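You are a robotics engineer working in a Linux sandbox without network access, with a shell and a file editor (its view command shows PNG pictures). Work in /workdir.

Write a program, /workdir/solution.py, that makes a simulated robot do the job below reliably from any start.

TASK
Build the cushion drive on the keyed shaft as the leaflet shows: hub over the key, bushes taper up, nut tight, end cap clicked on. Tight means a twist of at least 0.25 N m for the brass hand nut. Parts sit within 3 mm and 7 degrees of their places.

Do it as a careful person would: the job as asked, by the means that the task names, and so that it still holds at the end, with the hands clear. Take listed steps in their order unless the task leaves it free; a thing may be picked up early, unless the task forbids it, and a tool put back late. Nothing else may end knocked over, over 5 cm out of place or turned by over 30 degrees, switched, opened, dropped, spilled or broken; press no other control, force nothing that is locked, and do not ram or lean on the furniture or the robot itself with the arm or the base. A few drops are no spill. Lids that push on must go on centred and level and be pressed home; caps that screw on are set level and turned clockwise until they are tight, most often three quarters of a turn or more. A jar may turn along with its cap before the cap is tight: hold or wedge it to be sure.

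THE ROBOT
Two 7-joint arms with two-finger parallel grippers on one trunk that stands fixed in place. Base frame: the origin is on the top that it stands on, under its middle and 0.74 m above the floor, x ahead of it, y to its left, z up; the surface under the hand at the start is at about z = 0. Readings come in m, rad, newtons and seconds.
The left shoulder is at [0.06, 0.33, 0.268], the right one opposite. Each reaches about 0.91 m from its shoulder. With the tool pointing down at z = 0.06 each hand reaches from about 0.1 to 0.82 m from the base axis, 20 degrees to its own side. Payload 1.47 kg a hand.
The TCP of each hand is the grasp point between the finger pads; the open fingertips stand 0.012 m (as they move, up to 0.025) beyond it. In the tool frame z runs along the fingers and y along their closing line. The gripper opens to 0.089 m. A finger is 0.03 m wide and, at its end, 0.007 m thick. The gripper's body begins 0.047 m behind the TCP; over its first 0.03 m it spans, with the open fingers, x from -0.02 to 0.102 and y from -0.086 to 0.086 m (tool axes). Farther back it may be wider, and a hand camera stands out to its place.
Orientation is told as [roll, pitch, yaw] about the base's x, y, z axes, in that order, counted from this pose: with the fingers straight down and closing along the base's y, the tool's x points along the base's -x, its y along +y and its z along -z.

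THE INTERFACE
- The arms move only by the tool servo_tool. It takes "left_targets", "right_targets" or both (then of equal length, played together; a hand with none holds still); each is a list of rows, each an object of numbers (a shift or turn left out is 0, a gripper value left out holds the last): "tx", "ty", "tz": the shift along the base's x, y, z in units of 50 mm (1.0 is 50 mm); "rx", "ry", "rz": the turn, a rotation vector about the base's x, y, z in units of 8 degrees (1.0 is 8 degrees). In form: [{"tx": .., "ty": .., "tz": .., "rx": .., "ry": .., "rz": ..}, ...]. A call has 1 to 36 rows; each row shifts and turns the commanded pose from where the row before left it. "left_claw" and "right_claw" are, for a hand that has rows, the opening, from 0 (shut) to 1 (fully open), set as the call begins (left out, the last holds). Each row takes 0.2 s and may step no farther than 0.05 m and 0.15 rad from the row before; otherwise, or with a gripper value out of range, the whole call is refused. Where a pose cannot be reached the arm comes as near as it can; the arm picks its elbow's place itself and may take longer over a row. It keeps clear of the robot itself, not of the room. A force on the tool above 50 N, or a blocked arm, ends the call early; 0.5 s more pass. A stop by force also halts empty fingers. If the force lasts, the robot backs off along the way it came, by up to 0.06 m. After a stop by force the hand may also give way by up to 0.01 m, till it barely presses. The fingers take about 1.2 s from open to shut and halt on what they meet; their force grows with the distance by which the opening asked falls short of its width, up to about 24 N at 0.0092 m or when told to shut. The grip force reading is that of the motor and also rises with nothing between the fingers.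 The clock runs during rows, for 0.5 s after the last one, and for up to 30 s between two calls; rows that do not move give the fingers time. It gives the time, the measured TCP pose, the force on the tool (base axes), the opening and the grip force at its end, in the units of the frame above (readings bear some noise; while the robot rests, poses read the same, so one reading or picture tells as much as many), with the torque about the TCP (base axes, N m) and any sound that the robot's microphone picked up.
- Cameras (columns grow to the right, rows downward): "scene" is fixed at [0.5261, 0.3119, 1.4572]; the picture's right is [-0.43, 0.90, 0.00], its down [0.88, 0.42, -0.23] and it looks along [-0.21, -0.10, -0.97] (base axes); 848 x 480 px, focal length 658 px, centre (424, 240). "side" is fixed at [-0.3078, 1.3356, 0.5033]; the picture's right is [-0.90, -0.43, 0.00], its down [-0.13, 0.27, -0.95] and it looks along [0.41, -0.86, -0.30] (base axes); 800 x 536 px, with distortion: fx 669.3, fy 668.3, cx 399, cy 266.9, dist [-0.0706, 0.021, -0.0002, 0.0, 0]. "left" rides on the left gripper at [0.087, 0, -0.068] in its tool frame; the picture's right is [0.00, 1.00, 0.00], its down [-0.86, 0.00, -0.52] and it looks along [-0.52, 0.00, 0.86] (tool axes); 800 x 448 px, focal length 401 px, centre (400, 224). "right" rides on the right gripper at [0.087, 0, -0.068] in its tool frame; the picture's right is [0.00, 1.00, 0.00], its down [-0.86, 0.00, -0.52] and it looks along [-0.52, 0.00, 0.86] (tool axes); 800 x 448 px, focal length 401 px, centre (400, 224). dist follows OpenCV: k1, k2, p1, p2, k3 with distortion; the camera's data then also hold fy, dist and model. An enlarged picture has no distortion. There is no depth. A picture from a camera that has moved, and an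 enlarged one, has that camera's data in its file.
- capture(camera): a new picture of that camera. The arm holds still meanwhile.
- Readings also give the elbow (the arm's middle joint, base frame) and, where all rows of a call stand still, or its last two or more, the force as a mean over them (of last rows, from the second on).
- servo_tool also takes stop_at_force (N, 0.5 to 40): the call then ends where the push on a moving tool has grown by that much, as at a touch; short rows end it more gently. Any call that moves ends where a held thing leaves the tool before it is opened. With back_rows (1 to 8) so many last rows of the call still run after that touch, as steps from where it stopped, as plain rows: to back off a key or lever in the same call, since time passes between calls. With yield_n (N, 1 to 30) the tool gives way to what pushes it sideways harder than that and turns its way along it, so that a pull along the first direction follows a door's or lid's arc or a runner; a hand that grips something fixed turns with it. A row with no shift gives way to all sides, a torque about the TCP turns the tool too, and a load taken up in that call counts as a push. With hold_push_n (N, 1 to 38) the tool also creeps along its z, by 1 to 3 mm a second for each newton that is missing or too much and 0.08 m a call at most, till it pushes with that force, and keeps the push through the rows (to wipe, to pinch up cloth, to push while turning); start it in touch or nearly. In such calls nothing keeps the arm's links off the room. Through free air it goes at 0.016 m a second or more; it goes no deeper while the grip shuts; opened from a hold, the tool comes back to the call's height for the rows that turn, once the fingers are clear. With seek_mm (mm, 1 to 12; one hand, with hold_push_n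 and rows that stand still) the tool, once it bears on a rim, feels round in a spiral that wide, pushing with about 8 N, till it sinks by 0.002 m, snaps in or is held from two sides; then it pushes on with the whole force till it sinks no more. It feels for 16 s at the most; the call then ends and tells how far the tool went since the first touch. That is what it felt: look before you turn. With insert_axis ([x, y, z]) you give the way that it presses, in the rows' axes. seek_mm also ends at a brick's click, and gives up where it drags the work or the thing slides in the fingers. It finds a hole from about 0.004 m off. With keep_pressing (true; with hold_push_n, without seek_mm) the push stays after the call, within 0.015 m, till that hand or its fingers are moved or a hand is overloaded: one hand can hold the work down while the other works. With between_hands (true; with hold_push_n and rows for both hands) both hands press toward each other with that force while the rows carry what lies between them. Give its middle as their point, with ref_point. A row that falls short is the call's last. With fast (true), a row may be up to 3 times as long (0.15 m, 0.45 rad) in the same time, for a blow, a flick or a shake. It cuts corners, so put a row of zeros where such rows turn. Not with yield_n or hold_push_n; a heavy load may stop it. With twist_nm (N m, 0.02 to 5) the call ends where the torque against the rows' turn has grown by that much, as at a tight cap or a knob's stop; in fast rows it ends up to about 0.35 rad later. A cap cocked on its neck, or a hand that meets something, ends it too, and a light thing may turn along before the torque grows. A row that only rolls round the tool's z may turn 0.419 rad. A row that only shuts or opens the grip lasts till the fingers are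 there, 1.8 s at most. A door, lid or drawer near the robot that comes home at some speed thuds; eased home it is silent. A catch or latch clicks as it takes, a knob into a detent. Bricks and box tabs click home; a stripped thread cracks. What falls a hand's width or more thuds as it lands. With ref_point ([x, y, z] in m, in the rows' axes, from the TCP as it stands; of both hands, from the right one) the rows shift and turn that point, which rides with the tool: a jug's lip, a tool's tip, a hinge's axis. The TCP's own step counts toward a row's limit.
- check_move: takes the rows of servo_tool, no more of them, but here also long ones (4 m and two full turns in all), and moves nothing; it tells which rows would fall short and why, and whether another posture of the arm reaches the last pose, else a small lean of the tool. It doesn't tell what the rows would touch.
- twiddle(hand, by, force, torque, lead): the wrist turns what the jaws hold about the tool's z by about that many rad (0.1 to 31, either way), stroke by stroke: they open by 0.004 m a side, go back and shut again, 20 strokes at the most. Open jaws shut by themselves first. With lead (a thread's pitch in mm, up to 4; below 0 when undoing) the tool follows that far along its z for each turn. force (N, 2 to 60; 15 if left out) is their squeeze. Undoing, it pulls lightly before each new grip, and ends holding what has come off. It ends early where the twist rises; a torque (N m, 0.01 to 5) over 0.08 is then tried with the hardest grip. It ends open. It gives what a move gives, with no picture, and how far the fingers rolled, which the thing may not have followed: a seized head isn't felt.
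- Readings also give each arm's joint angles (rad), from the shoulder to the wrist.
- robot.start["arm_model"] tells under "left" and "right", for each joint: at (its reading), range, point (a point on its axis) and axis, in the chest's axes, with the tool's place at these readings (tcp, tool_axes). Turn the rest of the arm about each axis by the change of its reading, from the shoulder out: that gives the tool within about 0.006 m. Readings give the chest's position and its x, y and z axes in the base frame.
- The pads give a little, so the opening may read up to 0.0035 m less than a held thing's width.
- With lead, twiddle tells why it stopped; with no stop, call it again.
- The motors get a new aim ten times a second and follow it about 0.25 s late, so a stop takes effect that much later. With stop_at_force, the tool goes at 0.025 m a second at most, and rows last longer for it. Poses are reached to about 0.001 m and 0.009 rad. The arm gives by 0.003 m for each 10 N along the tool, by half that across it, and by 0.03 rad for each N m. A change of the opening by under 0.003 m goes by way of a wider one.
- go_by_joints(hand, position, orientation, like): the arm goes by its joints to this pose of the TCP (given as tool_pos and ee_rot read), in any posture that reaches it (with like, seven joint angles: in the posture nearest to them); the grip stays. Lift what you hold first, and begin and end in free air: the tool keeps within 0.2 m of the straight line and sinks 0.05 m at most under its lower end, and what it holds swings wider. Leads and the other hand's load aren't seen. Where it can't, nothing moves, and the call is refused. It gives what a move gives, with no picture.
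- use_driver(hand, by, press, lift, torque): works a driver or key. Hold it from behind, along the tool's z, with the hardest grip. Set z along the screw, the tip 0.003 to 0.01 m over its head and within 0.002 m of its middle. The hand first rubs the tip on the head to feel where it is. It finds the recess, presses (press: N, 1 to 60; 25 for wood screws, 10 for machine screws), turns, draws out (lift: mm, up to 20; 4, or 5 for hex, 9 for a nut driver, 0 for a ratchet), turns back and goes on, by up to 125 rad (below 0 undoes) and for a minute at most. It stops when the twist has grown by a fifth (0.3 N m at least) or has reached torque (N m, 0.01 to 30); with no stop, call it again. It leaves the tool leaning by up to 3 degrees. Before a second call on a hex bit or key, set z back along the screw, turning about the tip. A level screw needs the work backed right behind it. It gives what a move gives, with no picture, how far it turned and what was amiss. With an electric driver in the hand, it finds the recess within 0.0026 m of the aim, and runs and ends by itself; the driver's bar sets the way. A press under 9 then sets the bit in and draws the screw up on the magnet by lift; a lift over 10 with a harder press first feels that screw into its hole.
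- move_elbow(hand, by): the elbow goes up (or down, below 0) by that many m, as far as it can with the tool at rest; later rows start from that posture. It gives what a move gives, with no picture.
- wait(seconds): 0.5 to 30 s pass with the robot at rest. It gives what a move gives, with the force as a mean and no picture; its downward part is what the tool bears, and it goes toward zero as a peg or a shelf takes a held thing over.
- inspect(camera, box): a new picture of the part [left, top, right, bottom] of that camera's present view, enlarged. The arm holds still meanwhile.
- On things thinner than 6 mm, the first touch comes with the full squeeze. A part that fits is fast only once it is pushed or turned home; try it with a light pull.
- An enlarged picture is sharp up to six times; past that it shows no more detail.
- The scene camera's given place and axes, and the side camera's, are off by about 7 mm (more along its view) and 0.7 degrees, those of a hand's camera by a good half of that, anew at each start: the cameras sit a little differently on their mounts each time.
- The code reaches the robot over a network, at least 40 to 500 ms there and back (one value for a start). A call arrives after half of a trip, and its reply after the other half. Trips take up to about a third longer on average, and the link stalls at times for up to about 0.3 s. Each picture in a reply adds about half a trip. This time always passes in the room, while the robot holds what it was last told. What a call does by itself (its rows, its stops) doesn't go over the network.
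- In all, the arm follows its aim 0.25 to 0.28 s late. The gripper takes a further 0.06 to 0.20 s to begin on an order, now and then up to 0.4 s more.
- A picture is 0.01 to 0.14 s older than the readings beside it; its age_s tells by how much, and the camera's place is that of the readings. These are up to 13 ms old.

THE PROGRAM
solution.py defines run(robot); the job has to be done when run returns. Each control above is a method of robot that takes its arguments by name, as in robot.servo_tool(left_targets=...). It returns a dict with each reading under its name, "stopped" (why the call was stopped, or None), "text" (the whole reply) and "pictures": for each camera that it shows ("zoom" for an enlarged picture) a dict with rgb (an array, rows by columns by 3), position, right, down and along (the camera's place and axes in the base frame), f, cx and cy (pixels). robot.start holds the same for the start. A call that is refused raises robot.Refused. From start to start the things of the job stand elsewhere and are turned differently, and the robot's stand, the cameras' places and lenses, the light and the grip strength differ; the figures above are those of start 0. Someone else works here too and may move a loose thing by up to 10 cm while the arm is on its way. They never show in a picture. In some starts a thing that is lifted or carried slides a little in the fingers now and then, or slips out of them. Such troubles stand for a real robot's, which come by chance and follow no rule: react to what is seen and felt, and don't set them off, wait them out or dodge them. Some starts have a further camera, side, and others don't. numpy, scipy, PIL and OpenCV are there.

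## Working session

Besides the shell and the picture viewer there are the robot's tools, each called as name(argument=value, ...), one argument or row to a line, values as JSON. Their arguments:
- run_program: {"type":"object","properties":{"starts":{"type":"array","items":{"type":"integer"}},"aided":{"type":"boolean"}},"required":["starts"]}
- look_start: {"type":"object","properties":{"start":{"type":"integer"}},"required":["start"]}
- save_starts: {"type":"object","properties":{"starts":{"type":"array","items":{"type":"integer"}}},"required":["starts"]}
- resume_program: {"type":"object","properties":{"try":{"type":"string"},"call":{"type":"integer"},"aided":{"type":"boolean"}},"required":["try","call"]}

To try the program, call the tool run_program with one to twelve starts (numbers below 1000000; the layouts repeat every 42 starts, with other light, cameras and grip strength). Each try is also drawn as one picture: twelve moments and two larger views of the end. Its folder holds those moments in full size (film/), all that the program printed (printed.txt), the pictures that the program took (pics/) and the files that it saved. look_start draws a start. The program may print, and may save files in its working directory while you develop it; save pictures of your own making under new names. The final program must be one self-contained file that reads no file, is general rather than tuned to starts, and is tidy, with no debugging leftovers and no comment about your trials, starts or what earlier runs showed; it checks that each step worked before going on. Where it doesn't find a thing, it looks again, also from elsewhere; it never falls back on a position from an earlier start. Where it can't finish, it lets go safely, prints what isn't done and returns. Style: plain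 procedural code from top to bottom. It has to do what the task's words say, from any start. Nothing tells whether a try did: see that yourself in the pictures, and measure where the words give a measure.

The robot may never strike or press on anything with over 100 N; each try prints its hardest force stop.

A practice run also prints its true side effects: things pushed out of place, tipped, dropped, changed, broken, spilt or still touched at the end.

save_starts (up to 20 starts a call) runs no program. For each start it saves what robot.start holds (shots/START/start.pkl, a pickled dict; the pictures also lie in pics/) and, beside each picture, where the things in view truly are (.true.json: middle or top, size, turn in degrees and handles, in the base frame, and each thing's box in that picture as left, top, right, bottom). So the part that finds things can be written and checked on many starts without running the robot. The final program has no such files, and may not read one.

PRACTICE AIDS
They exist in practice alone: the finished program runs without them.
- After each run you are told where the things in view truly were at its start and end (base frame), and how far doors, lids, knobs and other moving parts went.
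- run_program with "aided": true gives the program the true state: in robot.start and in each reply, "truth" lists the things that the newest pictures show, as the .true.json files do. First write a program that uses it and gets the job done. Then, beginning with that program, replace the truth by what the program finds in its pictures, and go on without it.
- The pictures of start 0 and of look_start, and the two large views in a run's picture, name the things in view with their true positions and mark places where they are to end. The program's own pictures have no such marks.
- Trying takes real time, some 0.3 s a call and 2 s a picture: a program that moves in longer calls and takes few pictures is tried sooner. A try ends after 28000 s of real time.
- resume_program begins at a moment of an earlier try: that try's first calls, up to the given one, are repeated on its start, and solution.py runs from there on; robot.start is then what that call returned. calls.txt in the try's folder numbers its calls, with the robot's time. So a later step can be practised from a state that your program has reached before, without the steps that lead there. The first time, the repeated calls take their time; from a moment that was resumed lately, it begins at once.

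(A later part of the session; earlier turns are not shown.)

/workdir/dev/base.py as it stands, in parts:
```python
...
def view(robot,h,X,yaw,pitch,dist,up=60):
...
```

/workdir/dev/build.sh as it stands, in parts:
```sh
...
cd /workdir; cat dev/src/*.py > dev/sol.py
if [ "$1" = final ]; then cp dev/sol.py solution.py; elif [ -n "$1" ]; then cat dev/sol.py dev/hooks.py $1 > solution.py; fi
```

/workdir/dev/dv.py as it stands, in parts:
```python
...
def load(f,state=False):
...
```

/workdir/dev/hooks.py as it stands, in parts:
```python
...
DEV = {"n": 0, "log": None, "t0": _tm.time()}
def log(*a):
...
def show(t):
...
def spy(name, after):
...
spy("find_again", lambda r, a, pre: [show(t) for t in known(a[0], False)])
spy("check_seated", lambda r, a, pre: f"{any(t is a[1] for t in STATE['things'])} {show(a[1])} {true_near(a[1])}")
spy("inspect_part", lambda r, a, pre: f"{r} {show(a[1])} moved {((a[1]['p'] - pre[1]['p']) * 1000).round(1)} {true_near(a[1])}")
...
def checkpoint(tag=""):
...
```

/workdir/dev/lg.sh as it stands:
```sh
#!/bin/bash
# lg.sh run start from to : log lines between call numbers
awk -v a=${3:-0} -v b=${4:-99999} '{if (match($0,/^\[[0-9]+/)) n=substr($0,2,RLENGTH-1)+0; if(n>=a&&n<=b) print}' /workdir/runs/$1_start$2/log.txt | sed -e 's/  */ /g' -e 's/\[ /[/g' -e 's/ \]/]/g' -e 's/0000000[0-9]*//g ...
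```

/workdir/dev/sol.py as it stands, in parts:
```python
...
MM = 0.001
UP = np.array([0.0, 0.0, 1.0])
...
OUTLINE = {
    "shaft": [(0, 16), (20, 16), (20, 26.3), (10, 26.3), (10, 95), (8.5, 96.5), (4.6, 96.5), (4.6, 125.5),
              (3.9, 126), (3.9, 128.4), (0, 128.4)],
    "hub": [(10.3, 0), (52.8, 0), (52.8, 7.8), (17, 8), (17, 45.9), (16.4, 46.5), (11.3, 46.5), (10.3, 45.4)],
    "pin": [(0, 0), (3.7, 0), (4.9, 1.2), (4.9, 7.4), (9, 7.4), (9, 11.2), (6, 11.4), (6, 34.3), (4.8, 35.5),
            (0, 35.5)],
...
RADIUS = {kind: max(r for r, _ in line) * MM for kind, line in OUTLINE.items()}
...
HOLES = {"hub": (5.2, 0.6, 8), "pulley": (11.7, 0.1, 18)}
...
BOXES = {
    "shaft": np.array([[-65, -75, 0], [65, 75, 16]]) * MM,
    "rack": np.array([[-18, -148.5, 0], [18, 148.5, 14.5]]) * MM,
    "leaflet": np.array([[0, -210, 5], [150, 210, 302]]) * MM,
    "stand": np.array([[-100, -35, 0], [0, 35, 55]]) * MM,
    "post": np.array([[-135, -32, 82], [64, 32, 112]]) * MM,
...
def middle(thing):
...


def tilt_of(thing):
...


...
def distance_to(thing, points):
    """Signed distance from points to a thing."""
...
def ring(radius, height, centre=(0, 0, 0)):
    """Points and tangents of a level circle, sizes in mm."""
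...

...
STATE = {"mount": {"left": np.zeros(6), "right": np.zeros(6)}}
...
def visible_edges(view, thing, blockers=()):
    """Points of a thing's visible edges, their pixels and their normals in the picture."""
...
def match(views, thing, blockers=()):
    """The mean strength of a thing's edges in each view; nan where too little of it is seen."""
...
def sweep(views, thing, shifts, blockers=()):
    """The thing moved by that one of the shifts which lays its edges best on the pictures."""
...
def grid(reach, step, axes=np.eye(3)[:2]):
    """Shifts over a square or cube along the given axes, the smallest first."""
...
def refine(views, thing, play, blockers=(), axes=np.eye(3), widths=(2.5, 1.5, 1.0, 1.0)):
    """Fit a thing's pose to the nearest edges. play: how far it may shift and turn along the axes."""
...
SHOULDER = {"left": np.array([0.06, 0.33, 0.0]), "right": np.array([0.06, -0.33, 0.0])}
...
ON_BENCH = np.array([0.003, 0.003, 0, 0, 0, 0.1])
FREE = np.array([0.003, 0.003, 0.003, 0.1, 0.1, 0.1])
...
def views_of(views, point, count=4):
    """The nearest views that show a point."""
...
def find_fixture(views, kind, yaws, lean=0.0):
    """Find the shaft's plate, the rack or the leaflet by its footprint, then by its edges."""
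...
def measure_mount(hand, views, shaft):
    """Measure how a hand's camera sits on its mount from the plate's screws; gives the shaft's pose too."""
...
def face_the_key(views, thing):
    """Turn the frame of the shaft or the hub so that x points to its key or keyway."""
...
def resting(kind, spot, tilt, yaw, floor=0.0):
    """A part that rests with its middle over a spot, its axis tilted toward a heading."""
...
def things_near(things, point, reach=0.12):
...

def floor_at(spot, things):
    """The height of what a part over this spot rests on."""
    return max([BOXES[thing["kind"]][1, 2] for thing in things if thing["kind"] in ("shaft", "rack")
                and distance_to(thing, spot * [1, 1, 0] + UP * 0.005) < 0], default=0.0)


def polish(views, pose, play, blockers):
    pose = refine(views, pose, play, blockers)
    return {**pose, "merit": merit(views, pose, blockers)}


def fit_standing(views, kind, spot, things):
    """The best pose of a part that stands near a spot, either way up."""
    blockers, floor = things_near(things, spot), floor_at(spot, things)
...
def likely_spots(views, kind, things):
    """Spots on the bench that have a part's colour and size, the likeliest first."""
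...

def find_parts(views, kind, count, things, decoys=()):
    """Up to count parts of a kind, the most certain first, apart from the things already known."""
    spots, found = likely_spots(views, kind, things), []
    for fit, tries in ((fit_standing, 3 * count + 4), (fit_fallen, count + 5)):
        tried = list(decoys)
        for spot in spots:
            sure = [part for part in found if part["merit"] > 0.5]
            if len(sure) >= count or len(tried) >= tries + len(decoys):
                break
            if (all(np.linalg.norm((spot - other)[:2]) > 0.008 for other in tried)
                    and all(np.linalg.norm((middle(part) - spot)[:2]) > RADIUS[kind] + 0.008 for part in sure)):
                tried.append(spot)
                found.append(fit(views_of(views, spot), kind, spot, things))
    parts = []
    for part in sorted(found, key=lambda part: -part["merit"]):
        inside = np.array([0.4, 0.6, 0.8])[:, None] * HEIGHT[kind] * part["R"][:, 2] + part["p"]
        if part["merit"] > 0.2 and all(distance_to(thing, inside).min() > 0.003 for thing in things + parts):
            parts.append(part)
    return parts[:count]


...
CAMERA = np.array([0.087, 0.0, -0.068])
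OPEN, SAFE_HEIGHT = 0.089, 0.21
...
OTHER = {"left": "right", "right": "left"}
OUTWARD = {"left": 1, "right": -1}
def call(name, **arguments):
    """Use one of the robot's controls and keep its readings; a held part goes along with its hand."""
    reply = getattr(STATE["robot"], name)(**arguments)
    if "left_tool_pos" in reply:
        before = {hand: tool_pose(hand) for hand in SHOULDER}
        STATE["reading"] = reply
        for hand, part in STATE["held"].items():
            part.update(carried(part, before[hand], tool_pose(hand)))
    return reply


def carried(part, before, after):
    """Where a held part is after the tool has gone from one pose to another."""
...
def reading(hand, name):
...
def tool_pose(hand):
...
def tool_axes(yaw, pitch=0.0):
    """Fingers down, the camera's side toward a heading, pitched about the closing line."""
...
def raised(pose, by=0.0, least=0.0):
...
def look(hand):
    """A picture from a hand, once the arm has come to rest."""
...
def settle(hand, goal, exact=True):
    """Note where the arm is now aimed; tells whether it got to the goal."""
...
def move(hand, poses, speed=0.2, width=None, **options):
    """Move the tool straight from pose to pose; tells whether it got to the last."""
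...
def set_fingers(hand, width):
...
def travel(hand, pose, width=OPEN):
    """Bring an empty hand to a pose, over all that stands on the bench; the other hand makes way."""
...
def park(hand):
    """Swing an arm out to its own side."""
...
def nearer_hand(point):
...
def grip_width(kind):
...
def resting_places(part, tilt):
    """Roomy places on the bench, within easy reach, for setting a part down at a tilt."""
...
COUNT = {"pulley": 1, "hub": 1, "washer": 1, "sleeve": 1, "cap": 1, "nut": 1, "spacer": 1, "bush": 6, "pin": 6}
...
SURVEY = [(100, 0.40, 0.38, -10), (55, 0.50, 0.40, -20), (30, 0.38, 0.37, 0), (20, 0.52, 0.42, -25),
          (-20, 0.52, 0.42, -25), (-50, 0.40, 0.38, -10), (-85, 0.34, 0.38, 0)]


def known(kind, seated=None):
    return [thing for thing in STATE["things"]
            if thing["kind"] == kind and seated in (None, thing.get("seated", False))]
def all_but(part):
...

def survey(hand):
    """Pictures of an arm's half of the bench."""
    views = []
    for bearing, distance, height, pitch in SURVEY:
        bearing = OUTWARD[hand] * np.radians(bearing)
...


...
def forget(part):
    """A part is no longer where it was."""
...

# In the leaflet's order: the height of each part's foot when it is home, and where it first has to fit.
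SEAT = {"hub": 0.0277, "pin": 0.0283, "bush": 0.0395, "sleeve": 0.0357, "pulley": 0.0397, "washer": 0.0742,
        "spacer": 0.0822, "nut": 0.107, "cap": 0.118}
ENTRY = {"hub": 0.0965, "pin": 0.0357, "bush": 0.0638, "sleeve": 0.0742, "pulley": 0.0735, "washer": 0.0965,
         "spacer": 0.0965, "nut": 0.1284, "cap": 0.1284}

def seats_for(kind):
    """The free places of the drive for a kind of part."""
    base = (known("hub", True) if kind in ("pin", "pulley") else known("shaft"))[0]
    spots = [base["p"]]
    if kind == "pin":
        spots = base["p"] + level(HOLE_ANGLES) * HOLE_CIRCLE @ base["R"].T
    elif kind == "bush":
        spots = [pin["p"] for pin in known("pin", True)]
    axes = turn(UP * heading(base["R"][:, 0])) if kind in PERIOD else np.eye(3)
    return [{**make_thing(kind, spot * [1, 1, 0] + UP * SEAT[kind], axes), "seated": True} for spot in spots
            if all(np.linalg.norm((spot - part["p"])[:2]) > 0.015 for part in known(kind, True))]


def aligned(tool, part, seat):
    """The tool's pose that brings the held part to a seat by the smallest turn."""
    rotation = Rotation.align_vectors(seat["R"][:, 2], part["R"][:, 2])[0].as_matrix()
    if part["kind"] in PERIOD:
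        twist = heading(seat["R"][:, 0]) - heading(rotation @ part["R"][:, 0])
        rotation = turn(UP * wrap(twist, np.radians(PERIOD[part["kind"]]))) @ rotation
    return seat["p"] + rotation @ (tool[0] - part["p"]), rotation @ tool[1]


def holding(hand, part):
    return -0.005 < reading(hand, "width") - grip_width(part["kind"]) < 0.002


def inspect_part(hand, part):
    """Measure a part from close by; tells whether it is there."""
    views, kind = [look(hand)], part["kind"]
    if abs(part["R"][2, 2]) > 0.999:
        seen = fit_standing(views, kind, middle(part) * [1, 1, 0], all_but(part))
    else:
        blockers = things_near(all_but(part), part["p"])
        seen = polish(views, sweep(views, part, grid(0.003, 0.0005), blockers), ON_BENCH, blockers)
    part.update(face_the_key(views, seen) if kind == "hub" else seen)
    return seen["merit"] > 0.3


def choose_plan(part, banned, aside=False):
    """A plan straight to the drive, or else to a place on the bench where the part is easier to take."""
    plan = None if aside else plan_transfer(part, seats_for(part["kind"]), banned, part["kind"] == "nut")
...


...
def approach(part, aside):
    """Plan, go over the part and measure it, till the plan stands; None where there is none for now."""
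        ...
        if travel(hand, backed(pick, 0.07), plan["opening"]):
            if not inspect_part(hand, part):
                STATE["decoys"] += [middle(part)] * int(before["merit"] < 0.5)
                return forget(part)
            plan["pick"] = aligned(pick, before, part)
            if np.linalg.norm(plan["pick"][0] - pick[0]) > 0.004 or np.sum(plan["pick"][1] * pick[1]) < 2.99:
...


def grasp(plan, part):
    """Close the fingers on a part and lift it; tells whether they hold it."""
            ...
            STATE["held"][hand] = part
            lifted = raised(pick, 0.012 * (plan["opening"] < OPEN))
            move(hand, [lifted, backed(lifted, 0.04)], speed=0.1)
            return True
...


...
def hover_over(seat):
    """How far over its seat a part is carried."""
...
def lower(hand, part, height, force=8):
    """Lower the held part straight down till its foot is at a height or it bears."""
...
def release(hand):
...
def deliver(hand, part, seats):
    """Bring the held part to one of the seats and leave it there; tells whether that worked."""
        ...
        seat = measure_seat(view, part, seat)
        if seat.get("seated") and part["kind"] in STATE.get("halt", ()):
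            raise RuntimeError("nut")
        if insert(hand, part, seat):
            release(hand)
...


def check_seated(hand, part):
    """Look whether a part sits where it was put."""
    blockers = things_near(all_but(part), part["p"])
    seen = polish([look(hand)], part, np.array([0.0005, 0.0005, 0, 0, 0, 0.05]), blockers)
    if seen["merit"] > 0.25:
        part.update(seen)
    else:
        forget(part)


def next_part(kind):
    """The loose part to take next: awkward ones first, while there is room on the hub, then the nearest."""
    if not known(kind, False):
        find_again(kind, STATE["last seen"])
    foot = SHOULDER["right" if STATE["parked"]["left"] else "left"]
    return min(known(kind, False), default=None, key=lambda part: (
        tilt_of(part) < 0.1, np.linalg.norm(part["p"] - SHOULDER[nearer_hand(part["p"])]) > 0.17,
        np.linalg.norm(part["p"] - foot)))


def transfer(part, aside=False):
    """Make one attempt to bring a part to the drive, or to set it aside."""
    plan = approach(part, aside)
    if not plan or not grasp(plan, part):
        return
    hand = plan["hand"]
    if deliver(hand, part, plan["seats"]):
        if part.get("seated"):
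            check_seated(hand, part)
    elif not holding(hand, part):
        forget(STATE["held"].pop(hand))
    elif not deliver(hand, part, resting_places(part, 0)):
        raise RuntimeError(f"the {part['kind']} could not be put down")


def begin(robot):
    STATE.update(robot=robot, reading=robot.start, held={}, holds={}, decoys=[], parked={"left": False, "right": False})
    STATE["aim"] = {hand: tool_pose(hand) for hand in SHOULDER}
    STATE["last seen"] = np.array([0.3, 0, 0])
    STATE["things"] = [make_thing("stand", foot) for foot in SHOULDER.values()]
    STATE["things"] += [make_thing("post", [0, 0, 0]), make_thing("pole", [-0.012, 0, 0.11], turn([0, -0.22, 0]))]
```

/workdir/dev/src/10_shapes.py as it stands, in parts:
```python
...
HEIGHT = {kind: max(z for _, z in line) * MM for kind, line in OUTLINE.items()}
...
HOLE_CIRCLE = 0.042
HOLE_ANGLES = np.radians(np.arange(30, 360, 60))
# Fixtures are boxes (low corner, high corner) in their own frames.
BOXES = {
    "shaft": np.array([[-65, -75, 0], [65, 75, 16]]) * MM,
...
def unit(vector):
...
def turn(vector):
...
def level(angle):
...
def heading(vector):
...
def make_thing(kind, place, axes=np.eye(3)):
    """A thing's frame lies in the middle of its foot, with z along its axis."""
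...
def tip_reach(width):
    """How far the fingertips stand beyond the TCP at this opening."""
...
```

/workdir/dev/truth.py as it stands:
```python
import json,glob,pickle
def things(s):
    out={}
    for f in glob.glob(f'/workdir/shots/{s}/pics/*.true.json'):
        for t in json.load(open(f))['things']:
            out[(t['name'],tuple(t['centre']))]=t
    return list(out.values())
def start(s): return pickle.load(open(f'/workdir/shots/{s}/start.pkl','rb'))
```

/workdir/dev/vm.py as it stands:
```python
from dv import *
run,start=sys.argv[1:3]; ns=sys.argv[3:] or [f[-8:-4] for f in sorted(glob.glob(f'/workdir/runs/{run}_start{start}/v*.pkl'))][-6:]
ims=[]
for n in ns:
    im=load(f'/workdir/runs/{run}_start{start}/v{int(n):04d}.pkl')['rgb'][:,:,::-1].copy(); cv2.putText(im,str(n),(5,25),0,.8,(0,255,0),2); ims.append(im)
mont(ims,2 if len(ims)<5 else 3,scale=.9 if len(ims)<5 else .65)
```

```bash
cd /workdir/dev; W=260 ./lg.sh 016 5; python3 vm.py 016 5
```

```text
[124 439] twiddle {'hand': 'right', 'by': 9.4, 'force': 15, 'torque': 0.35, 'lead': 1.5} None
[124 439] twiddle stopped: [('fingers rolled', 9.407), ('strokes', 6)]
[124 439] NOTE [0.2502 0.0006 0.1243] [0. -0.02 0.01] fingers rolled: 9.407
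strokes: 6
[126 440] look right
[126 440] NOTE z nut [250.2 0. 97.] tilt 0.0 hd 0 yaw 0.0 m 0.00 | nut [251.3 1. 98.8] tilt 0.5 hd -21 yaw 0.0 m 0.00
[127 453] twiddle {'hand': 'right', 'by': 9.4, 'force': 15, 'torque': 0.35, 'lead': 1.5} the twist at the wrist rose to the torque asked for
[127 453] twiddle stopped: the twist at the wrist rose to the torque asked for [('fingers rolled', 0.035), ('strokes', 2)]
[127 453] NOTE [0.251 0.0009 0.1246] [-0.01 -0.01 -0.01] fingers rolled: 0.035
strokes: 2
stopped: the twist at the wrist rose to the torque asked for
[129 455] look right
[129 455] NOTE z nut [250.2 0. 97.2] tilt 0.0 hd 0 yaw 0.0 m 0.00 | nut [251.1 0.5 98.3] tilt 0.9 hd 25 yaw -0.0 m 0.00
[130 457] move right [0.251 0.001 0.125] ok err [0. 0. 0.] [1. 3. -0.] F [0.1 1.2 0.2] w 0.0387 {'width': 0}
[131 458] servo_tool stopped: stopped in row 2 (right hand): the torque grew by the amount asked []
[131 458] move right [0.251 0.001 0.125] SHORT err [0.4 0. -0.1] [6. 3. 531.] F [0.8 0.6 0.4] w 0.0383 {'twist_nm': 0.2}
[131 458] NOTE twist -0.069 [0.03 0.02 -0.39] stopped in row 2 (right hand): the torque grew by the amount asked; the commanded pose is now the measured one
[132 459] servo_tool stopped: stopped in row 2 (right hand): the torque grew by the amount asked []
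[132 459] move right [0.251 0.001 0.124] SHORT err [-0.5 -0.2 -0.1] [3. 1. 569.] F [0.8 1.3 -0.7] w 0.0383 {'twist_nm': 0.3}
[132 459] NOTE twist -0.03099999999999964 [0.12 0.09 -0.33] stopped in row 2 (right hand): the torque grew by the amount asked; the commanded pose is now the measured one
[133 460] move right [0.251 0.001 0.124] ok err [0. 0. -0.1] [-0. 1. 9.] F [-0.9 -0.1 0.4] w 0.05 {'width': 0.05}
[134 462] move right [0.251 0.001 0.194] ok err [0.5 -0.4 0.4] [3. -2. 8.] F [1. 0.1 0.7] w 0.05 
[134 462] CHECKPOINT cap
[134 462] <plan_transfer 2.0s> cap left cost 2.27 open 0.033 lean 10 pick [0.2394 0.2633 0.0304] to drive
[135 465] move right [0.251 0. 0.21] ok err [0.9 -0.4 -0.5] [-3. 1. 9.] F [-0.4 0.4 -0.3] w 0.05 
[136 468] gbj right [0.06 -0.77 0.42] ok err [-2.4 0.2 -0.4] [2. -5. 0.] F [0.5 0. -1.] w 0.05 dq 0.08
[137 469] move right [0.06 -0.77 0.42] ok err [2.8 -0.3 0.8] [-3. 2. -2.] F [-0.3 -0.5 -0.7] w 0.0888 {'width': 0.089}
[138 472] gbj left [0.251 0.259 0.21] ok err [-0.3 0. 0.1] [1. -4. -4.] F [0.4 -0.5 -0.4] w 0.0888 dq 0.01
[139 474] move left [0.251 0.259 0.099] ok err [-0.5 0.5 0.8] [1. 10. 7.] F [0. 0.1 -0.6] w 0.0324 {'width': 0.033}
[141 475] look left
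[141 475] <inspect_part 0.2s> True cap [235.3 264.7 0.] tilt 0.0 hd 30 yaw 0.0 m 0.66 moved [0. -0.1 -0.] None
[143 477] move left [0.243 0.262 0.05] ok err [-0.3 -0.1 0.4] [0. 6. 8.] F [0.2 0. 0.7] w 0.0324 {'speed': 0.1}
[144 479] move left [0.239 0.263 0.03] ok err [-0.6 0.4 0.3] [0. 6. 8.] F [0.2 -0.6 -0.2] w 0.0324 {'saf': 6}
[145 480] move left [0.239 0.263 0.03] ok err [-0.3 0.5 0.3] [0. 6. 8.] F [0.9 0.6 0.2] w 0.0188 {'width': 0}
[146 482] move left [0.246 0.261 0.082] ok err [0.4 0.4 1.1] [0. 6. 6.] F [-0.4 -0.4 -0.4] w 0.0188 {'speed': 0.1}
[146 482] <plan_put 0.1s> lean 10 seat [0.2502 0. 0.118]
[147 486] move left [0.252 -0.003 0.171] ok err [0.3 0. 0.2] [-2. 5. 7.] F [0.2 0. 0.] w 0.0188 {'speed': 0.15}
[149 488] look left
[149 488] <measure_held 0.2s> True shift(tool) [0.46 0.17 0.] turn [-0. 0. 0.1] cap [250.2 -0.2 140.3] tilt 0.3 hd -6 yaw -39.9 m 0.45 None
[149 488] <measure_seat 0.0s> moved [0. 0. 0.]
[150 489] move left [0.252 -0.003 0.163] ok err [-0.1 0.2 -0.5] [1. 5. -0.] F [-0.2 0.6 -0.1] w 0.0188 {'saf': 8}
[150 489] CHECKPOINT over
[151 491] servo_tool stopped: stopped in row 1 (left hand): the force on the tool changed by as much as was asked [('heard', 'snap')]
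[151 491] move left [0.252 -0.003 0.141] SHORT err [0.6 -0.7 9.3] [-2. 4. -0.] F [-0.6 -3.2 -1.8] w 0.0188 {'saf': 3}
[151 491] NOTE cap [250.7 -0.7 119.8] tilt 0.2 hd 30 yaw -39.9 m 0.45 heard: snap
stopped in row 1 (left hand): the force on the tool changed by as much as was asked; the commanded pose now lies on the row's line, as far along as the tool got
[152 492] servo_tool stopped: stopped in row 1 (left hand): the force on the tool changed by as much as was asked []
[152 492] move left [0.253 -0.004 0.141] SHORT err [0. -0.1 9.8] [1. 1. 2.] F [0.2 0.1 0.] w 0.0188 {'saf': 6}
[152 492] NOTE cap [250.7 -0.8 119.8] tilt 0.2 hd 17 yaw -39.7 m 0.45 stopped in row 1 (left hand): the force on the tool changed by as much as was asked; the commanded pose now lies on the row's line, as far along as the tool got
[153 493] servo_tool stopped: stopped in row 1 (left hand): the force on the tool changed by as much as was asked [('heard', 'pop')]
[153 493] move left [0.253 -0.004 0.141] SHORT err [-0.2 0.6 9.4] [-0. 1. -2.] F [-1.1 -0.9 -0.5] w 0.0188 {'saf': 10}
[153 493] NOTE cap [250.5 -0.2 119.4] tilt 0.3 hd 19 yaw -39.8 m 0.45 heard: pop
stopped in row 1 (left hand): the force on the tool changed by as much as was asked; the commanded pose now lies on the row's line, as far along as the tool got
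[155 495] look left
[155 495] NOTE z cap [250.2 0. 120.4] tilt 0.0 hd 0 yaw 0.0 m 0.00 | cap [250.6 0.4 120.2] tilt 1.9 hd -173 yaw -0.0 m 0.00
[156 496] servo_tool stopped: [('heard', 'snap')]
[156 496] move left [0.252 -0.003 0.15] ok err [0.1 0. -0.1] [0. 0. 0.] F [-1.2 0.1 -0.2] w 0.0246 {'width': 0.025}
[157 498] move left [0.252 -0.003 0.225] ok err [-0.3 -0.3 0.4] [-1. -1. 2.] F [0.8 -0.2 -0.1] w 0.0246 {'speed': 0.1}
[159 499] look left
[159 499] NOTE z cap [250.2 0. 120.4] tilt 0.0 hd 0 yaw 0.0 m 0.00 | cap [250.1 0.7 119.1] tilt 1.0 hd -118 yaw -0.0 m 0.00
[160 502] move left [0.25 0. 0.167] ok err [-0.3 0.8 -0.7] [2. 1. 0.] F [0.1 -0.1 0.4] w 0.0 {'width': 0, 'speed': 0.04}
[161 503] move left [0.25 0. 0.167] ok err [-0.2 0.8 -0.3] [0. 0. 0.] F [0.4 -0.6 0.] w 0.0 {'width': 0}
[162 504] servo_tool stopped: stopped in row 1 (left hand): the force on the tool changed by as much as was asked []
[162 504] move left [0.25 0. 0.152] SHORT err [0. 0.1 9.7] [0. 0. 0.] F [-0.2 -0.1 0.3] w 0.0 {'saf': 4}
[162 504] NOTE foot 0.12114136013499785 stopped in row 1 (left hand): the force on the tool changed by as much as was asked; the commanded pose now lies on the row's line, as far along as the tool got
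[163 506] servo_tool stopped: stopped in row 1 (left hand): the force on the tool changed by as much as was asked []
[163 506] move left [0.25 0. 0.147] SHORT err [0.1 -0.1 14.9] [-4. -3. 2.] F [0.5 -0.2 0.8] w 0.0 {'saf': 10}
[163 506] NOTE foot 0.12104136013499786 stopped in row 1 (left hand): the force on the tool changed by as much as was asked; the commanded pose now lies on the row's line, as far along as the tool got
[164 507] servo_tool stopped: stopped in row 1 (left hand): the force on the tool changed by as much as was asked []
[164 507] move left [0.25 0. 0.147] SHORT err [0.3 -0.7 15.] [1. -2. 1.] F [-0.6 0.4 0.9] w 0.0 {'saf': 20}
[164 507] NOTE foot 0.12104136013499786 stopped in row 1 (left hand): the force on the tool changed by as much as was asked; the commanded pose now lies on the row's line, as far along as the tool got
[165 509] servo_tool stopped: stopped in row 1 (left hand): the force on the tool changed by as much as was asked []
[165 509] move left [0.251 -0.001 0.147] SHORT err [-0.4 0.5 15.1] [1. -3. -1.] F [1.4 -0.4 2.1] w 0.0 {'saf': 30}
[165 509] NOTE foot 0.12114136013499785 stopped in row 1 (left hand): the force on the tool changed by as much as was asked; the commanded pose now lies on the row's line, as far along as the tool got
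[166 510] move left [0.25 -0. 0.212] ok err [0.8 1.2 0.6] [-0. 7. 0.] F [0.1 -0.7 0.5] w 0.0401 {'width': 0.04}
[168 511] look left
[168 511] NOTE z cap [250.2 0. 120.4] tilt 0.0 hd 0 yaw 0.0 m 0.00 | cap [249.8 0.9 118.8] tilt 1.0 hd -111 yaw -0.0 m 0.00
```

View /workdir/dev/t.png

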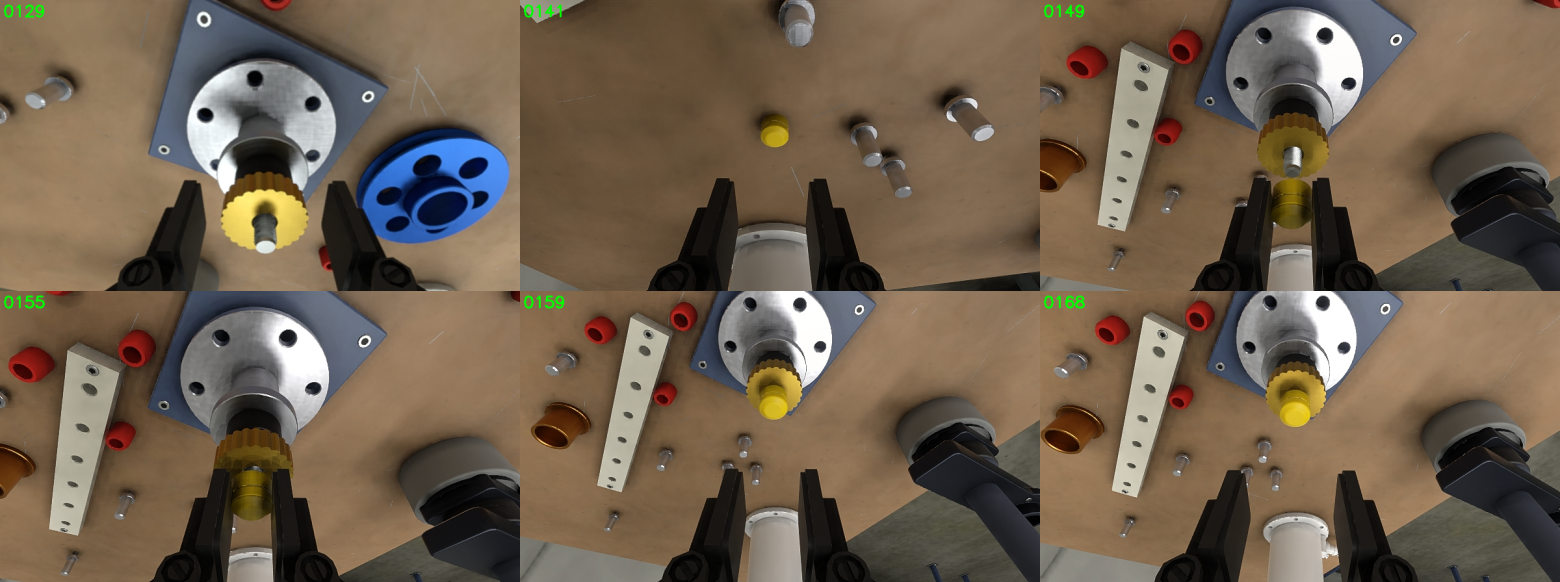

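```bash
cd /workdir/dev
python3 - <<'E'
s=open('src/30_find.py').read()
old=s[s.index('def floor_at('):s.index('def polish(')]
new='''def floor_at(spot, things):
    """The height of what a part over this spot rests on."""
    floors = [0.0]
    for thing in things:
        kind = thing["kind"]
        if kind in ("shaft", "rack") and distance_to(thing, spot * [1, 1, 0] + UP * 0.005) < 0:
            floors.append(BOXES[kind][1, 2])
        if kind in HOLES and tilt_of(thing) < 0.1 and np.linalg.norm((spot - thing["p"])[:2]) < RADIUS[kind]:
            floors.append(thing["p"][2] + HOLES[kind][2] * MM)
    return max(floors)


'''
s=s.replace(old,new)
old=s[s.index('def find_parts('):]
new='''def without_known_edges(view, things):
    """A view with the edges of these things rubbed out."""
    mask = np.ones(view["rgb"].shape[:2], np.uint8)
    for thing in things:
        _, pixels, normals = visible_edges(view, thing, things)
        along = normals[:, ::-1] * [1, -1] * (3.5 if thing["kind"] in ("hub", "pulley", *BOXES) else 1.5)
        cv2.polylines(mask, np.stack([pixels - along, pixels + along], 1).round().astype(np.int32), False, 0, 2)
    return {**view, "tensor": view["tensor"] * mask[..., None]}


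def fit_perched(views, kind, carrier, things):
    """The best poses of a part that stands or lies on top of another thing."""
    blockers = things_near(things, carrier["p"])
    views = [without_known_edges(view, blockers) for view in views_of(views, carrier["p"], 3)]
    spots = grid(0.15, 0.002) + carrier["p"] * [1, 1, 0]
    floor = BOXES[carrier["kind"]][1, 2] if carrier["kind"] in BOXES else floor_at(carrier["p"], [carrier])
    spots = spots[distance_to(carrier, spots + UP * (floor - 0.002)) < 0.006]
    for thing in blockers:
        spots = spots[distance_to(thing, spots + UP * (floor + 0.008)) > 0.005]
    if not views or not len(spots):
        return []
    turns = [(0, 0), (180, 0)] + [(97 if kind == "pin" else 90, yaw) for yaw in range(0, 360, 15)]
    spot = spots.mean(0)
    poses = [sweep(views, resting(kind, spot, *angles, floor), spots - spot) for angles in np.radians(turns)]
    poses = sorted(poses, key=lambda pose: -np.nansum(match(views, pose)))[:6]
    return [polish(views, refine(views, pose, FREE, blockers, widths=(3, 2)), FREE, blockers) for pose in poses]


def fit_on_bench(views, kind, count, things):
    """Poses for up to count parts of a kind at the likeliest spots of the bench."""
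    spots, found = likely_spots(views, kind, things), []
    for fit, tries in ((fit_standing, 3 * count + 4), (fit_fallen, count + 5)):
        tried = []
        for spot in spots:
            sure = [part for part in found if part["merit"] > 0.5]
            if len(sure) >= count or len(tried) >= tries:
                break
            if (all(np.linalg.norm((spot - other)[:2]) > 0.008 for other in tried)
                    and all(np.linalg.norm((middle(part) - spot)[:2]) > RADIUS[kind] + 0.008 for part in sure)):
                tried.append(spot)
                found.append(fit(views_of(views, spot), kind, spot, things))
    return found


def best_parts(found, things):
    """Those of the fitted poses that are borne out and lie in nothing else, the most certain first."""
    parts = []
    for part in sorted(found, key=lambda part: -part["merit"]):
        wall = (OUTLINE[part["kind"]][0][0] * MM + RADIUS[part["kind"]]) / 2 * (part["kind"] != "pin")
        inside = ring(wall / MM, 0)[:, :3] @ part["R"].T + middle(part)
        if part["merit"] > 0.2 and all(distance_to(thing, inside).min() > 0.0005 for thing in things) and all(
                np.linalg.norm(middle(other) - middle(part)) > 0.012 for other in parts):
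            parts.append(part)
    return parts
'''
s=s.replace(old,new)
open('src/30_find.py','w').write(s)
E
grep -n "find_parts" *.py src/*.py | grep -v "^sol.py"; cat tparts.py
```

```text
tparts.py:20:        t0=time.time(); ps=find_parts(vs,kind,n+(kind=="pin"),things); things+=ps[:n]
src/60_job.py:62:        STATE["things"] += find_parts(views, kind, count, STATE["things"])
src/60_job.py:73:            parts = find_parts(views, kind, COUNT[kind] - len(known(kind)), STATE["things"], STATE["decoys"])
from dv import *
import truth
from tplan import setup
ims=[]
for s in map(int,sys.argv[2:]):
    setup(s); d=f'../runs/009_start{s}'
    vs=[load(f) for f in sorted(glob.glob(d+'/v*.pkl'))]; T={}
    for v in vs:
        for x in v['truth']: T[(x['name'],tuple(np.round(x['centre'],2)))]=x
    STATE['mount']=pickle.load(open(d+'/state.pkl','rb'))['mount']
    t0=time.time()
    sh=find_fixture(vs,'shaft',np.radians(np.arange(-90,90,6)))
    for h in SHOULDER: sh=measure_mount(h,[v for v in vs if v['hand']==h and views_of([v],sh['p'])],sh) or sh
    sh=face_the_key(views_of(vs,sh['p']),sh)
    rk=find_fixture(vs,'rack',np.radians(np.arange(-90,90,3)))
    lf=find_fixture(vs,'leaflet',np.radians(np.arange(-30,30,3)),np.radians(30))
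    print(s,[show(t) for t in (sh,rk,lf) if t],round(time.time()-t0))
    things=STATE['things']+[sh,rk,lf]
    for kind,n in [('pulley',1),('hub',1),('washer',1),('sleeve',1),('nut',1),('spacer',1),('bush',6),('cap',1),('pin',6)]:
        t0=time.time(); ps=find_parts(vs,kind,n+(kind=="pin"),things); things+=ps[:n]
        tt=[x for x in T.values() if NAME.get(x['name'],'spacer')==kind]
        o=[]
        for i,p in enumerate(ps):
            x=min(tt,key=lambda x:np.linalg.norm(x['centre']-middle(p)),default=None)
            e=np.linalg.norm(x['centre']-middle(p))*1000 if x else 0
            o.append(('X' if i>=n else '')+f"m{p['merit']:.2f} t{tilt(p):.0f}"+(f"/{x['tilt']} e{e:.1f}" if x and e<20 else f" {p['p'][:2].round(2)}"))
            if (i<n and (e>3 or tilt(p)>5)) or (i>=n and p['merit']>.3):
                w=views_of(vs,middle(p))
                if w: im=draw(w[0],[p],3,40); cv2.putText(im,f"{s} {kind} {p['merit']:.2f}",(5,20),0,.6,(0,0,255),2); ims.append(im)
        print('  ',kind,f'{time.time()-t0:.0f}s',' | '.join(o))
    pickle.dump((things,STATE['mount']),open(f'/tmp/things{s}.pkl','wb'))
mont(ims,6,out=sys.argv[1])
```

```bash
cd /workdir/dev; python3 - <<'E'
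s=open('src/30_find.py').read()
old=s[s.index('def best_parts('):]
new='''def best_parts(found, things):
    """Those of the fitted poses that are borne out and lie in nothing else, the most certain first."""
    parts = []
    for part in sorted(found, key=lambda part: -part["merit"]):
        inside = np.array([0.4, 0.6, 0.8])[:, None] * HEIGHT[part["kind"]] * part["R"][:, 2] + part["p"]
        if part["merit"] > 0.2 and all(distance_to(thing, inside).min() > 0.0025 for thing in things + parts):
            parts.append(part)
    return parts


def fit_on_seat(views, seat, things):
    """The best pose of a part on the axis of its seat: home, or caught higher up."""
    blockers = things_near(things, seat["p"])
    heights = np.arange(-0.002, ENTRY[seat["kind"]] + 0.002 - seat["p"][2], 0.0005)[:, None] * UP
    poses = [polish(views, seat, np.array([0.0005, 0.0005, 0, 0, 0, 0.05]), blockers)]
    for axis in [0 * UP, *level(np.radians(np.arange(0, 360, 45)))][:1 if len(views) < 2 else 9]:
        pose = sweep(views, {**seat, "R": turn(axis * 0.2) @ seat["R"]}, heights)
        if axis.any() or pose["p"][2] > seat["p"][2] + 0.0025:
            pose = polish(views, pose, FREE if len(views) > 1 else 0 * FREE, blockers)
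            if pose["p"][2] > seat["p"][2] + 0.0025 and pose["merit"] > poses[0]["merit"] + 0.02:
                poses.append({**pose, "seated": False})
    return max(poses, key=lambda pose: pose["merit"])
'''
s=s.replace(old,new)
open('src/30_find.py','w').write(s)

s=open('src/70_handle.py').read()
consts=s[s.index("# In the leaflet's order"):s.index('def seats_for(')]
seats=s[s.index('def seats_for('):s.index('def aligned(')]
s=s.replace(consts,'').replace(seats,'')
t=open('src/10_shapes.py').read()
t=t.replace('# Fixtures are boxes',consts.strip()+'\n# Fixtures are boxes')
open('src/10_shapes.py','w').write(t)

j=open('src/60_job.py').read()
j=j[:j.index('def survey(')]+'''def seats_for(kind):
    """The free places of the drive for a kind of part."""
    shaft = known("shaft")[0]
    spots, yaw = [shaft["p"]], heading(shaft["R"][:, 0]) * (kind == "hub")
    if kind == "pin":
        spots = [hub["p"] + hub["R"] @ spot for hub in known("hub", True) for spot in level(HOLE_ANGLES) * HOLE_CIRCLE]
    elif kind == "bush":
        spots = [pin["p"] for pin in known("pin", True)]
    elif kind == "pulley":
        bearings = np.array([heading(bush["p"] - shaft["p"]) for bush in known("bush", True)])
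        yaw = np.angle(np.exp(6j * (bearings - HOLE_ANGLES[0])).sum()) / 6
    return [{**make_thing(kind, spot * [1, 1, 0] + UP * SEAT[kind], turn(UP * yaw)), "seated": True} for spot in spots
            if all(np.linalg.norm((spot - part["p"])[:2]) > 0.015 for part in known(kind, True))]


def survey(hand):
    """Pictures of an arm's half of the bench, each time from somewhat other places."""
    views, offset = [], [0, 12, -10][STATE["surveys"].count(hand) % 3]
    STATE["surveys"].append(hand)
    for bearing, distance, height, pitch in SURVEY:
        bearing = OUTWARD[hand] * np.radians(bearing + offset)
        axes = tool_axes(bearing, np.radians(pitch))
        if travel(hand, (SHOULDER[hand] + level(bearing) * distance + UP * height - axes @ CAMERA, axes)):
            views.append(look(hand))
    return views


def look_at(hand, point, stations):
    """Pictures of a point from stations: side counted from the arm's bearing, pitch and distance."""
    views = []
    for side, pitch, distance in stations:
        axes = tool_axes(heading(point - SHOULDER[hand]) + np.radians(side), np.radians(pitch))
        if travel(hand, (point - axes @ (CAMERA + distance * unit(np.array([-0.37, 0, 0.93]))), axes)):
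            views.append(look(hand))
    return views


def find_shaft():
    """Survey the bench till the shaft is found; gives the pictures."""
    views = []
    for _ in range(3):
        views += survey("right") + survey("left")
        shaft = find_fixture(views, "shaft", np.radians(np.arange(-90, 90, 6)))
        if shaft:
            STATE["things"].append(shaft)
            return views
    raise RuntimeError("the shaft was not found")


def measure_camera(hand, views):
    """Measure a camera's mount on the shaft's plate; adds its pictures to the views and gives the shaft's pose."""
    shaft = known("shaft")[0]
    for side in (100, 60, 140):
        views += look_at(hand, shaft["p"] + UP * 0.017, [(-side, 0, 0.28), (100 - side, -20, 0.29), (side, 0, 0.28)])
        measured = measure_mount(hand, views_of([view for view in views if view["hand"] == hand], shaft["p"], 12), shaft)
        if measured:
            return measured
    raise RuntimeError(f"the {hand} camera could not be measured on the plate")


def study_bench():
    """Find the fixtures, measure both cameras' mounts, then find the parts."""
    views, shaft = find_shaft(), known("shaft")[0]
    others = [find_fixture(views, "rack", np.radians(np.arange(-90, 90, 3))),
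              find_fixture(views, "leaflet", np.radians(np.arange(-30, 30, 3)), np.radians(30))]
    others = [thing for thing in others if thing]
    STATE["things"] += others
    left, right = measure_camera("left", views), measure_camera("right", views)
    shaft.update(left, p=(left["p"] + right["p"]) / 2)
    shaft.update(face_the_key(views_of(views, shaft["p"], 6), shaft))
    for thing in others:
        thing.update(refine(views, thing, ON_BENCH, widths=(4, 3, 2, 1.5)))
    for kind, count in COUNT.items():
        STATE["things"] += best_parts(fit_on_bench(views, kind, count, STATE["things"]), STATE["things"])[:count]
    for hub in known("hub"):
        hub.update(face_the_key(views_of(views, hub["p"]), hub))


def misses(part):
    """How often a part was looked or reached for in vain at this place."""
    return sum(np.linalg.norm(middle(part) - place) < 0.008 for place in STATE["misses"])


def likeliest(parts):
    """The best of several sightings with its worth, which each miss at that place lessens."""
    return max([(part["merit"] * 0.8 ** misses(part), part) for part in parts], key=lambda pair: pair[0],
               default=(0.0, None))


def sightings_on_things(views, kind, near):
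    """Poses of a part that has come to rest on the things near a place, or on its own seat."""
    things = STATE["things"]
    carriers = [thing for thing in things if thing["kind"] in ("shaft", "rack", *HOLES)
                and distance_to(thing, near * [1, 1, 0]) < 0.1 and tilt_of(thing) < 0.1]
    parts = best_parts([pose for carrier in carriers for pose in fit_perched(views, kind, carrier, things)], things)
    if kind == STATE["step"] and any(carrier["kind"] == "shaft" for carrier in carriers):
        fresh = [without_known_edges(view, things) for view in views_of(views, known("shaft")[0]["p"] + UP * 0.05, 3)]
        parts += [fit_on_seat(fresh, seat, things) for seat in seats_for(kind)]
    return [part for part in parts if part["merit"] > 0.25]


def find_again(kind, near):
    """Look for a missing part: round the place where it was last, round the drive, then over the whole bench."""
    hand, things, views, on_things = nearer_hand(near), STATE["things"], [], []
    for place in (near, known("shaft")[0]["p"], hand, OTHER[hand]):
        close = not isinstance(place, str)
        views += look_at(hand, place * [1, 1, 0] + UP * 0.02, ROUND_ABOUT) if close else survey(place)
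        if not views:
            continue
        parts = best_parts(fit_on_bench(views, kind, COUNT[kind] - len(known(kind)), things), things)
        if close and likeliest(parts)[0] < 0.5:
            on_things += sightings_on_things(views, kind, place)
        worth, part = likeliest(parts + on_things)
        if worth > 0.34 or (part and place is OTHER[hand]):
            things.append(face_the_key(views_of(views, part["p"]), part) if kind == "hub" else part)
            return


def lose(part):
    """A part is not where it was thought to be: forget it and look for it."""
    STATE["things"] = all_but(part)
    STATE["misses"].append(middle(part))
    find_again(part["kind"], part["p"])
'''
j=j.replace('''(-50, 0.40, 0.38, -10), (-85, 0.34, 0.38, 0)]
''','''(-50, 0.40, 0.38, -10), (-85, 0.34, 0.38, 0)]
# Camera places round a point, wide and close: side, pitch and distance.
ROUND_ABOUT = [(100, 0, 0.29), (0, -10, 0.31), (-100, 0, 0.29)]
CLOSE_BY = [(90, 0, 0.24), (-90, 0, 0.24)]
''')
open('src/60_job.py','w').write(j)

old=s[s.index('def inspect_part('):s.index('def choose_plan(')]
new='''def inspect_part(hand, part):
    """Measure a part from close by; tells whether it is there."""
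    views, kind, blockers = [look(hand)], part["kind"], things_near(all_but(part), part["p"])
    seen = polish(views, sweep(views, part, grid(0.003, 0.0005), blockers), ON_BENCH, blockers)
    if abs(part["R"][2, 2]) > 0.999:
        standing = fit_standing(views, kind, middle(part) * [1, 1, 0], all_but(part))
        seen = standing if standing["merit"] > seen["merit"] + 0.04 else seen
    if seen["merit"] > 0.3:
        part.update(face_the_key(views, seen) if kind == "hub" else seen)
    return seen["merit"] > 0.3


'''
s=s.replace(old,new)
s=s.replace('''            if not inspect_part(hand, part):
                STATE["decoys"] += [middle(part)] * int(before["merit"] < 0.5)
                return forget(part)
''','''            if not inspect_part(hand, part) and not misses(part):
                return lose(part)
''')
s=s.replace('''            lifted = raised(pick, 0.012 * (plan["opening"] < OPEN))
''','''            rises = [seat["p"][2] + hover_over(seat) - part["p"][2] for seat in plan["seats"]
                     if np.linalg.norm((seat["p"] - part["p"])[:2]) < 0.008]
            lifted = raised(pick, max([0.012 * (plan["opening"] < OPEN), *rises]))
''')
old=s[s.index('def check_seated('):]
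new='''def check_seated(hand, part):
    """Look whether a part sits home; one that is caught higher up counts as loose, one that is gone is sought."""
    views = [look(hand)]
    seen = fit_on_seat(views, part, all_but(part))
    if seen["merit"] < 0.25 or not seen["seated"]:
        seen = fit_on_seat(views + look_at(hand, middle(part), CLOSE_BY), part, all_but(part))
    part.update(seen)
    if seen["merit"] < 0.2:
        lose(part)


def transfer(part, aside=False):
    """Make one attempt to bring a part to the drive, or to set it aside."""
    part["attempts"] = part.get("attempts", 0) + 1
    plan = approach(part, aside)
    if plan is None:
        return
    hand = plan["hand"]
    if not grasp(plan, part):
        lose(part)
    elif deliver(hand, part, plan["seats"]):
        if part.get("seated"):
            check_seated(hand, part)
    elif not deliver(hand, part, resting_places(part, 0)):
        if holding(hand, part):
            raise RuntimeError(f"the {part['kind']} could not be put down")
        lose(STATE["held"].pop(hand))


# ---------------------------------------------------------------- the job

TIGHT, PITCH = 0.3, 1.5
# The height of the nut's foot when it is screwed down on the spacer.
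NUT_DOWN = 0.098


def busy_hand():
    return "right" if STATE["parked"]["left"] else "left"


def next_part(kind):
    """The loose part to take next: awkward ones first, while there is room on the hub, then the nearest."""
    return min(known(kind, False), key=lambda part: (
        part.get("attempts", 0) // 2, tilt_of(part) < 0.1 and part["p"][2] < 0.02,
        np.linalg.norm(part["p"] - SHOULDER[nearer_hand(part["p"])]) > 0.17,
        np.linalg.norm(part["p"] - SHOULDER[busy_hand()])))


def fit_all(kind):
    """Bring all parts of a kind to their seats."""
    STATE["step"], searches = kind, 0
    for _ in range(2 * COUNT[kind] + 8):
        if known(kind, False):
            transfer(next_part(kind))
        elif len(known(kind)) < COUNT[kind] and searches < 3:
            searches += 1
            find_again(kind, known("shaft")[0]["p"] + level(2.1 * searches) * 0.12)
    if len(known(kind, True)) < COUNT[kind]:
        raise RuntimeError(f"a {kind} could not be {'fitted' if known(kind, False) else 'found'}")


def measure_bushes():
    """Measure all bushes anew, so that the pulley's holes meet them; any that isn't home is fitted again."""
    views = look_at(busy_hand(), known("shaft")[0]["p"] + UP * 0.05, CLOSE_BY)
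    for bush in known("bush", True):
        seen = fit_on_seat(views, bush, all_but(bush))
        if seen["merit"] > 0.25:
            bush.update(seen)
    fit_all("bush")


def over_shaft(hand, height, width):
    """The tool upright on the shaft's axis, its fingertips at a height."""
    place = known("shaft")[0]["p"] + UP * (height + tip_reach(width))
    return place, tool_axes(heading(place - SHOULDER[hand]))


def measure_height(hand, part):
    """Look from over the shaft how high a part sits on it."""
    if not travel(hand, over_shaft(hand, 0.16, 0.054), 0.054):
        raise RuntimeError("the shaft is out of reach")
    views = [look(hand)]
    part["p"] = known("shaft")[0]["p"] + UP * part["p"][2]
    part["p"] = sweep(views, part, grid(0.012, 0.0002, [UP]))["p"]
    return part["p"][2]


def tighten_nut():
    """Screw the nut down till it is on the spacer and the wrist measures the twist."""
    hand, nut, width = busy_hand(), known("nut")[0], grip_width("nut")
    for _ in range(6):
        place, axes = over_shaft(hand, measure_height(hand, nut) + 0.005, width)
        if not move(hand, [(place, axes)], stop_at_force=8):
            continue
        stopped = call("twiddle", hand=hand, by=22, torque=TIGHT + 0.05, lead=PITCH)["stopped"]
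        settle(hand, (place, axes), exact=False)
        twist = 0.0
        if stopped:
            set_fingers(hand, 0)
            place, axes = STATE["aim"][hand]
            move(hand, [(place, turn(-UP * angle) @ axes) for angle in np.arange(0.04, 0.6, 0.04)], twist_nm=TIGHT)
            twist = -reading(hand, "moment")[2]
            set_fingers(hand, 0.054)
        if twist > TIGHT - 0.02 and measure_height(hand, nut) < NUT_DOWN + 0.003:
            return twist
    raise RuntimeError("the nut did not come tight")


def press_cap():
    """Press on the cap with the shut fingers, unless it has snapped on already."""
    hand, cap = busy_hand(), known("cap")[0]
    for force in (10, 20, 30):
        if not STATE["snapped"]:
            top = measure_height(hand, cap) + HEIGHT["cap"]
            set_fingers(hand, 0)
            move(hand, [over_shaft(hand, top - 0.015, 0)], stop_at_force=force)
            move(hand, [raised(STATE["aim"][hand], 0.03)], speed=0.05)
    if not STATE["snapped"]:
        raise RuntimeError("the cap was not heard to click")


def let_go():
    """Set down what is still held, and take both hands away."""
    for hand, part in list(STATE["held"].items()):
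        if not deliver(hand, part, resting_places(part, 0)):
            lower(hand, part, 0.0, force=5)
            release(hand)
    for hand in SHOULDER:
        if not STATE["parked"][hand] and not park(hand):
            move(hand, [raised(STATE["aim"][hand], least=0.3)])


def begin(robot):
    STATE.update(robot=robot, reading=robot.start, held={}, holds={}, misses=[], surveys=[], snapped=False,
                 step=None, parked={"left": False, "right": False})
    STATE["aim"] = {hand: tool_pose(hand) for hand in SHOULDER}
    STATE["things"] = [make_thing("stand", foot) for foot in SHOULDER.values()]
    STATE["things"] += [make_thing("post", [0, 0, 0]), make_thing("pole", [-0.012, 0, 0.11], turn([0, -0.22, 0]))]


def run(robot):
    begin(robot)
    left_to_do = list(SEAT)
    try:
        study_bench()
        for kind in SEAT:
            if kind == "pulley":
                measure_bushes()
            fit_all(kind)
            if kind == "nut":
                print(f"The nut is tight: {tighten_nut():.2f} N m.")
            if kind == "cap":
                press_cap()
            left_to_do.remove(kind)
        print("The drive is built.")
    except (RuntimeError, robot.Refused) as trouble:
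        print(f"Not done: {', '.join(left_to_do)}; {trouble}.")
    let_go()
'''
s=s.replace(old,new)
s=s.replace('''        if seat.get("seated") and part["kind"] in STATE.get("halt", ()):
            raise RuntimeError("nut")
''','')
open('src/70_handle.py','w').write(s)

s=open('src/40_arm.py').read()
s=s.replace('''            part.update(carried(part, before[hand], tool_pose(hand)))
''','''            part.update(carried(part, before[hand], tool_pose(hand)))
    for sound in re.findall("snap|pop", str(reply.get("heard"))):
        STATE["snapped"] = sound == "snap" and STATE["step"] == "cap"
''')
open('src/40_arm.py','w').write(s)

s=open('hooks.py').read()
s+='''spy("sightings_on_things", lambda r, a, pre: [show(t) + str(t.get("seated")) for t in r])
spy("measure_height", lambda r, a, pre: f"{a[1]['kind']} {r * 1000:.1f}")
spy("measure_bushes", lambda r, a, pre: f"yaw {np.degrees(heading(seats_for('pulley')[0]['R'][:, 0])):.1f} m {[round(b['merit'], 2) for b in known('bush')]}")
spy("tighten_nut", lambda r, a, pre: r)
_transfer = transfer
def transfer(part, *a, **k):
    checkpoint(part["kind"]); return _transfer(part, *a, **k)
_run = run
def run(robot):
    _run(robot); print("snapped", STATE["snapped"], round(STATE["reading"]["clock"]), "s, real", round(_tm.time() - DEV["t0"]))
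'''
s=s.replace("""{any(t is a[1] for t in STATE['things'])} {show""","""{any(t is a[1] for t in STATE['things']) and a[1]['seated']} {show""")
open('hooks.py','w').write(s)
E
echo "" > p_none.py; ./build.sh /workdir/dev/p_none.py; python3 lint.py sol.py x; cat > tseat2.py <<'E'
from dv import *
import re,collections
S=collections.defaultdict(list)
for d in sorted(glob.glob(f'/workdir/runs/{sys.argv[1]}_start*')):
    for l in open(d+'/log.txt'):
        m=re.match(r'\[(\d+) .*<check_seated [\d.]+s> \w+ (\w+) \[([^\]]*)\]',l)
        if m:
            v=load(f'{d}/v{int(m[1]):04d}.pkl',True); kind=m[2]; p=np.array(m[3].split(),float)/1000
            part=min(known(kind,True),key=lambda t:np.linalg.norm(t['p']-p))
            a=fit_on_seat([v],part,all_but(part)); S[kind].append(a['merit'])
            if not a['seated']: print(d,m[1],show(a))
for k,r in S.items(): print(k,len(r),np.round([min(r),np.median(r)],2))
E
python3 tseat2.py 013
```

```text
unused ['distance_table', 'fixed_edges', 'run']
long [1034, 1079, 1174] 1603 lines
hub 4 [0.52 0.57]
pin 24 [0.26 0.39]
bush 24 [0.36 0.7 ]
sleeve 4 [0.68 0.73]
pulley 4 [0.73 0.75]
washer 4 [0.6  0.68]
spacer 4 [0.43 0.5 ]
```

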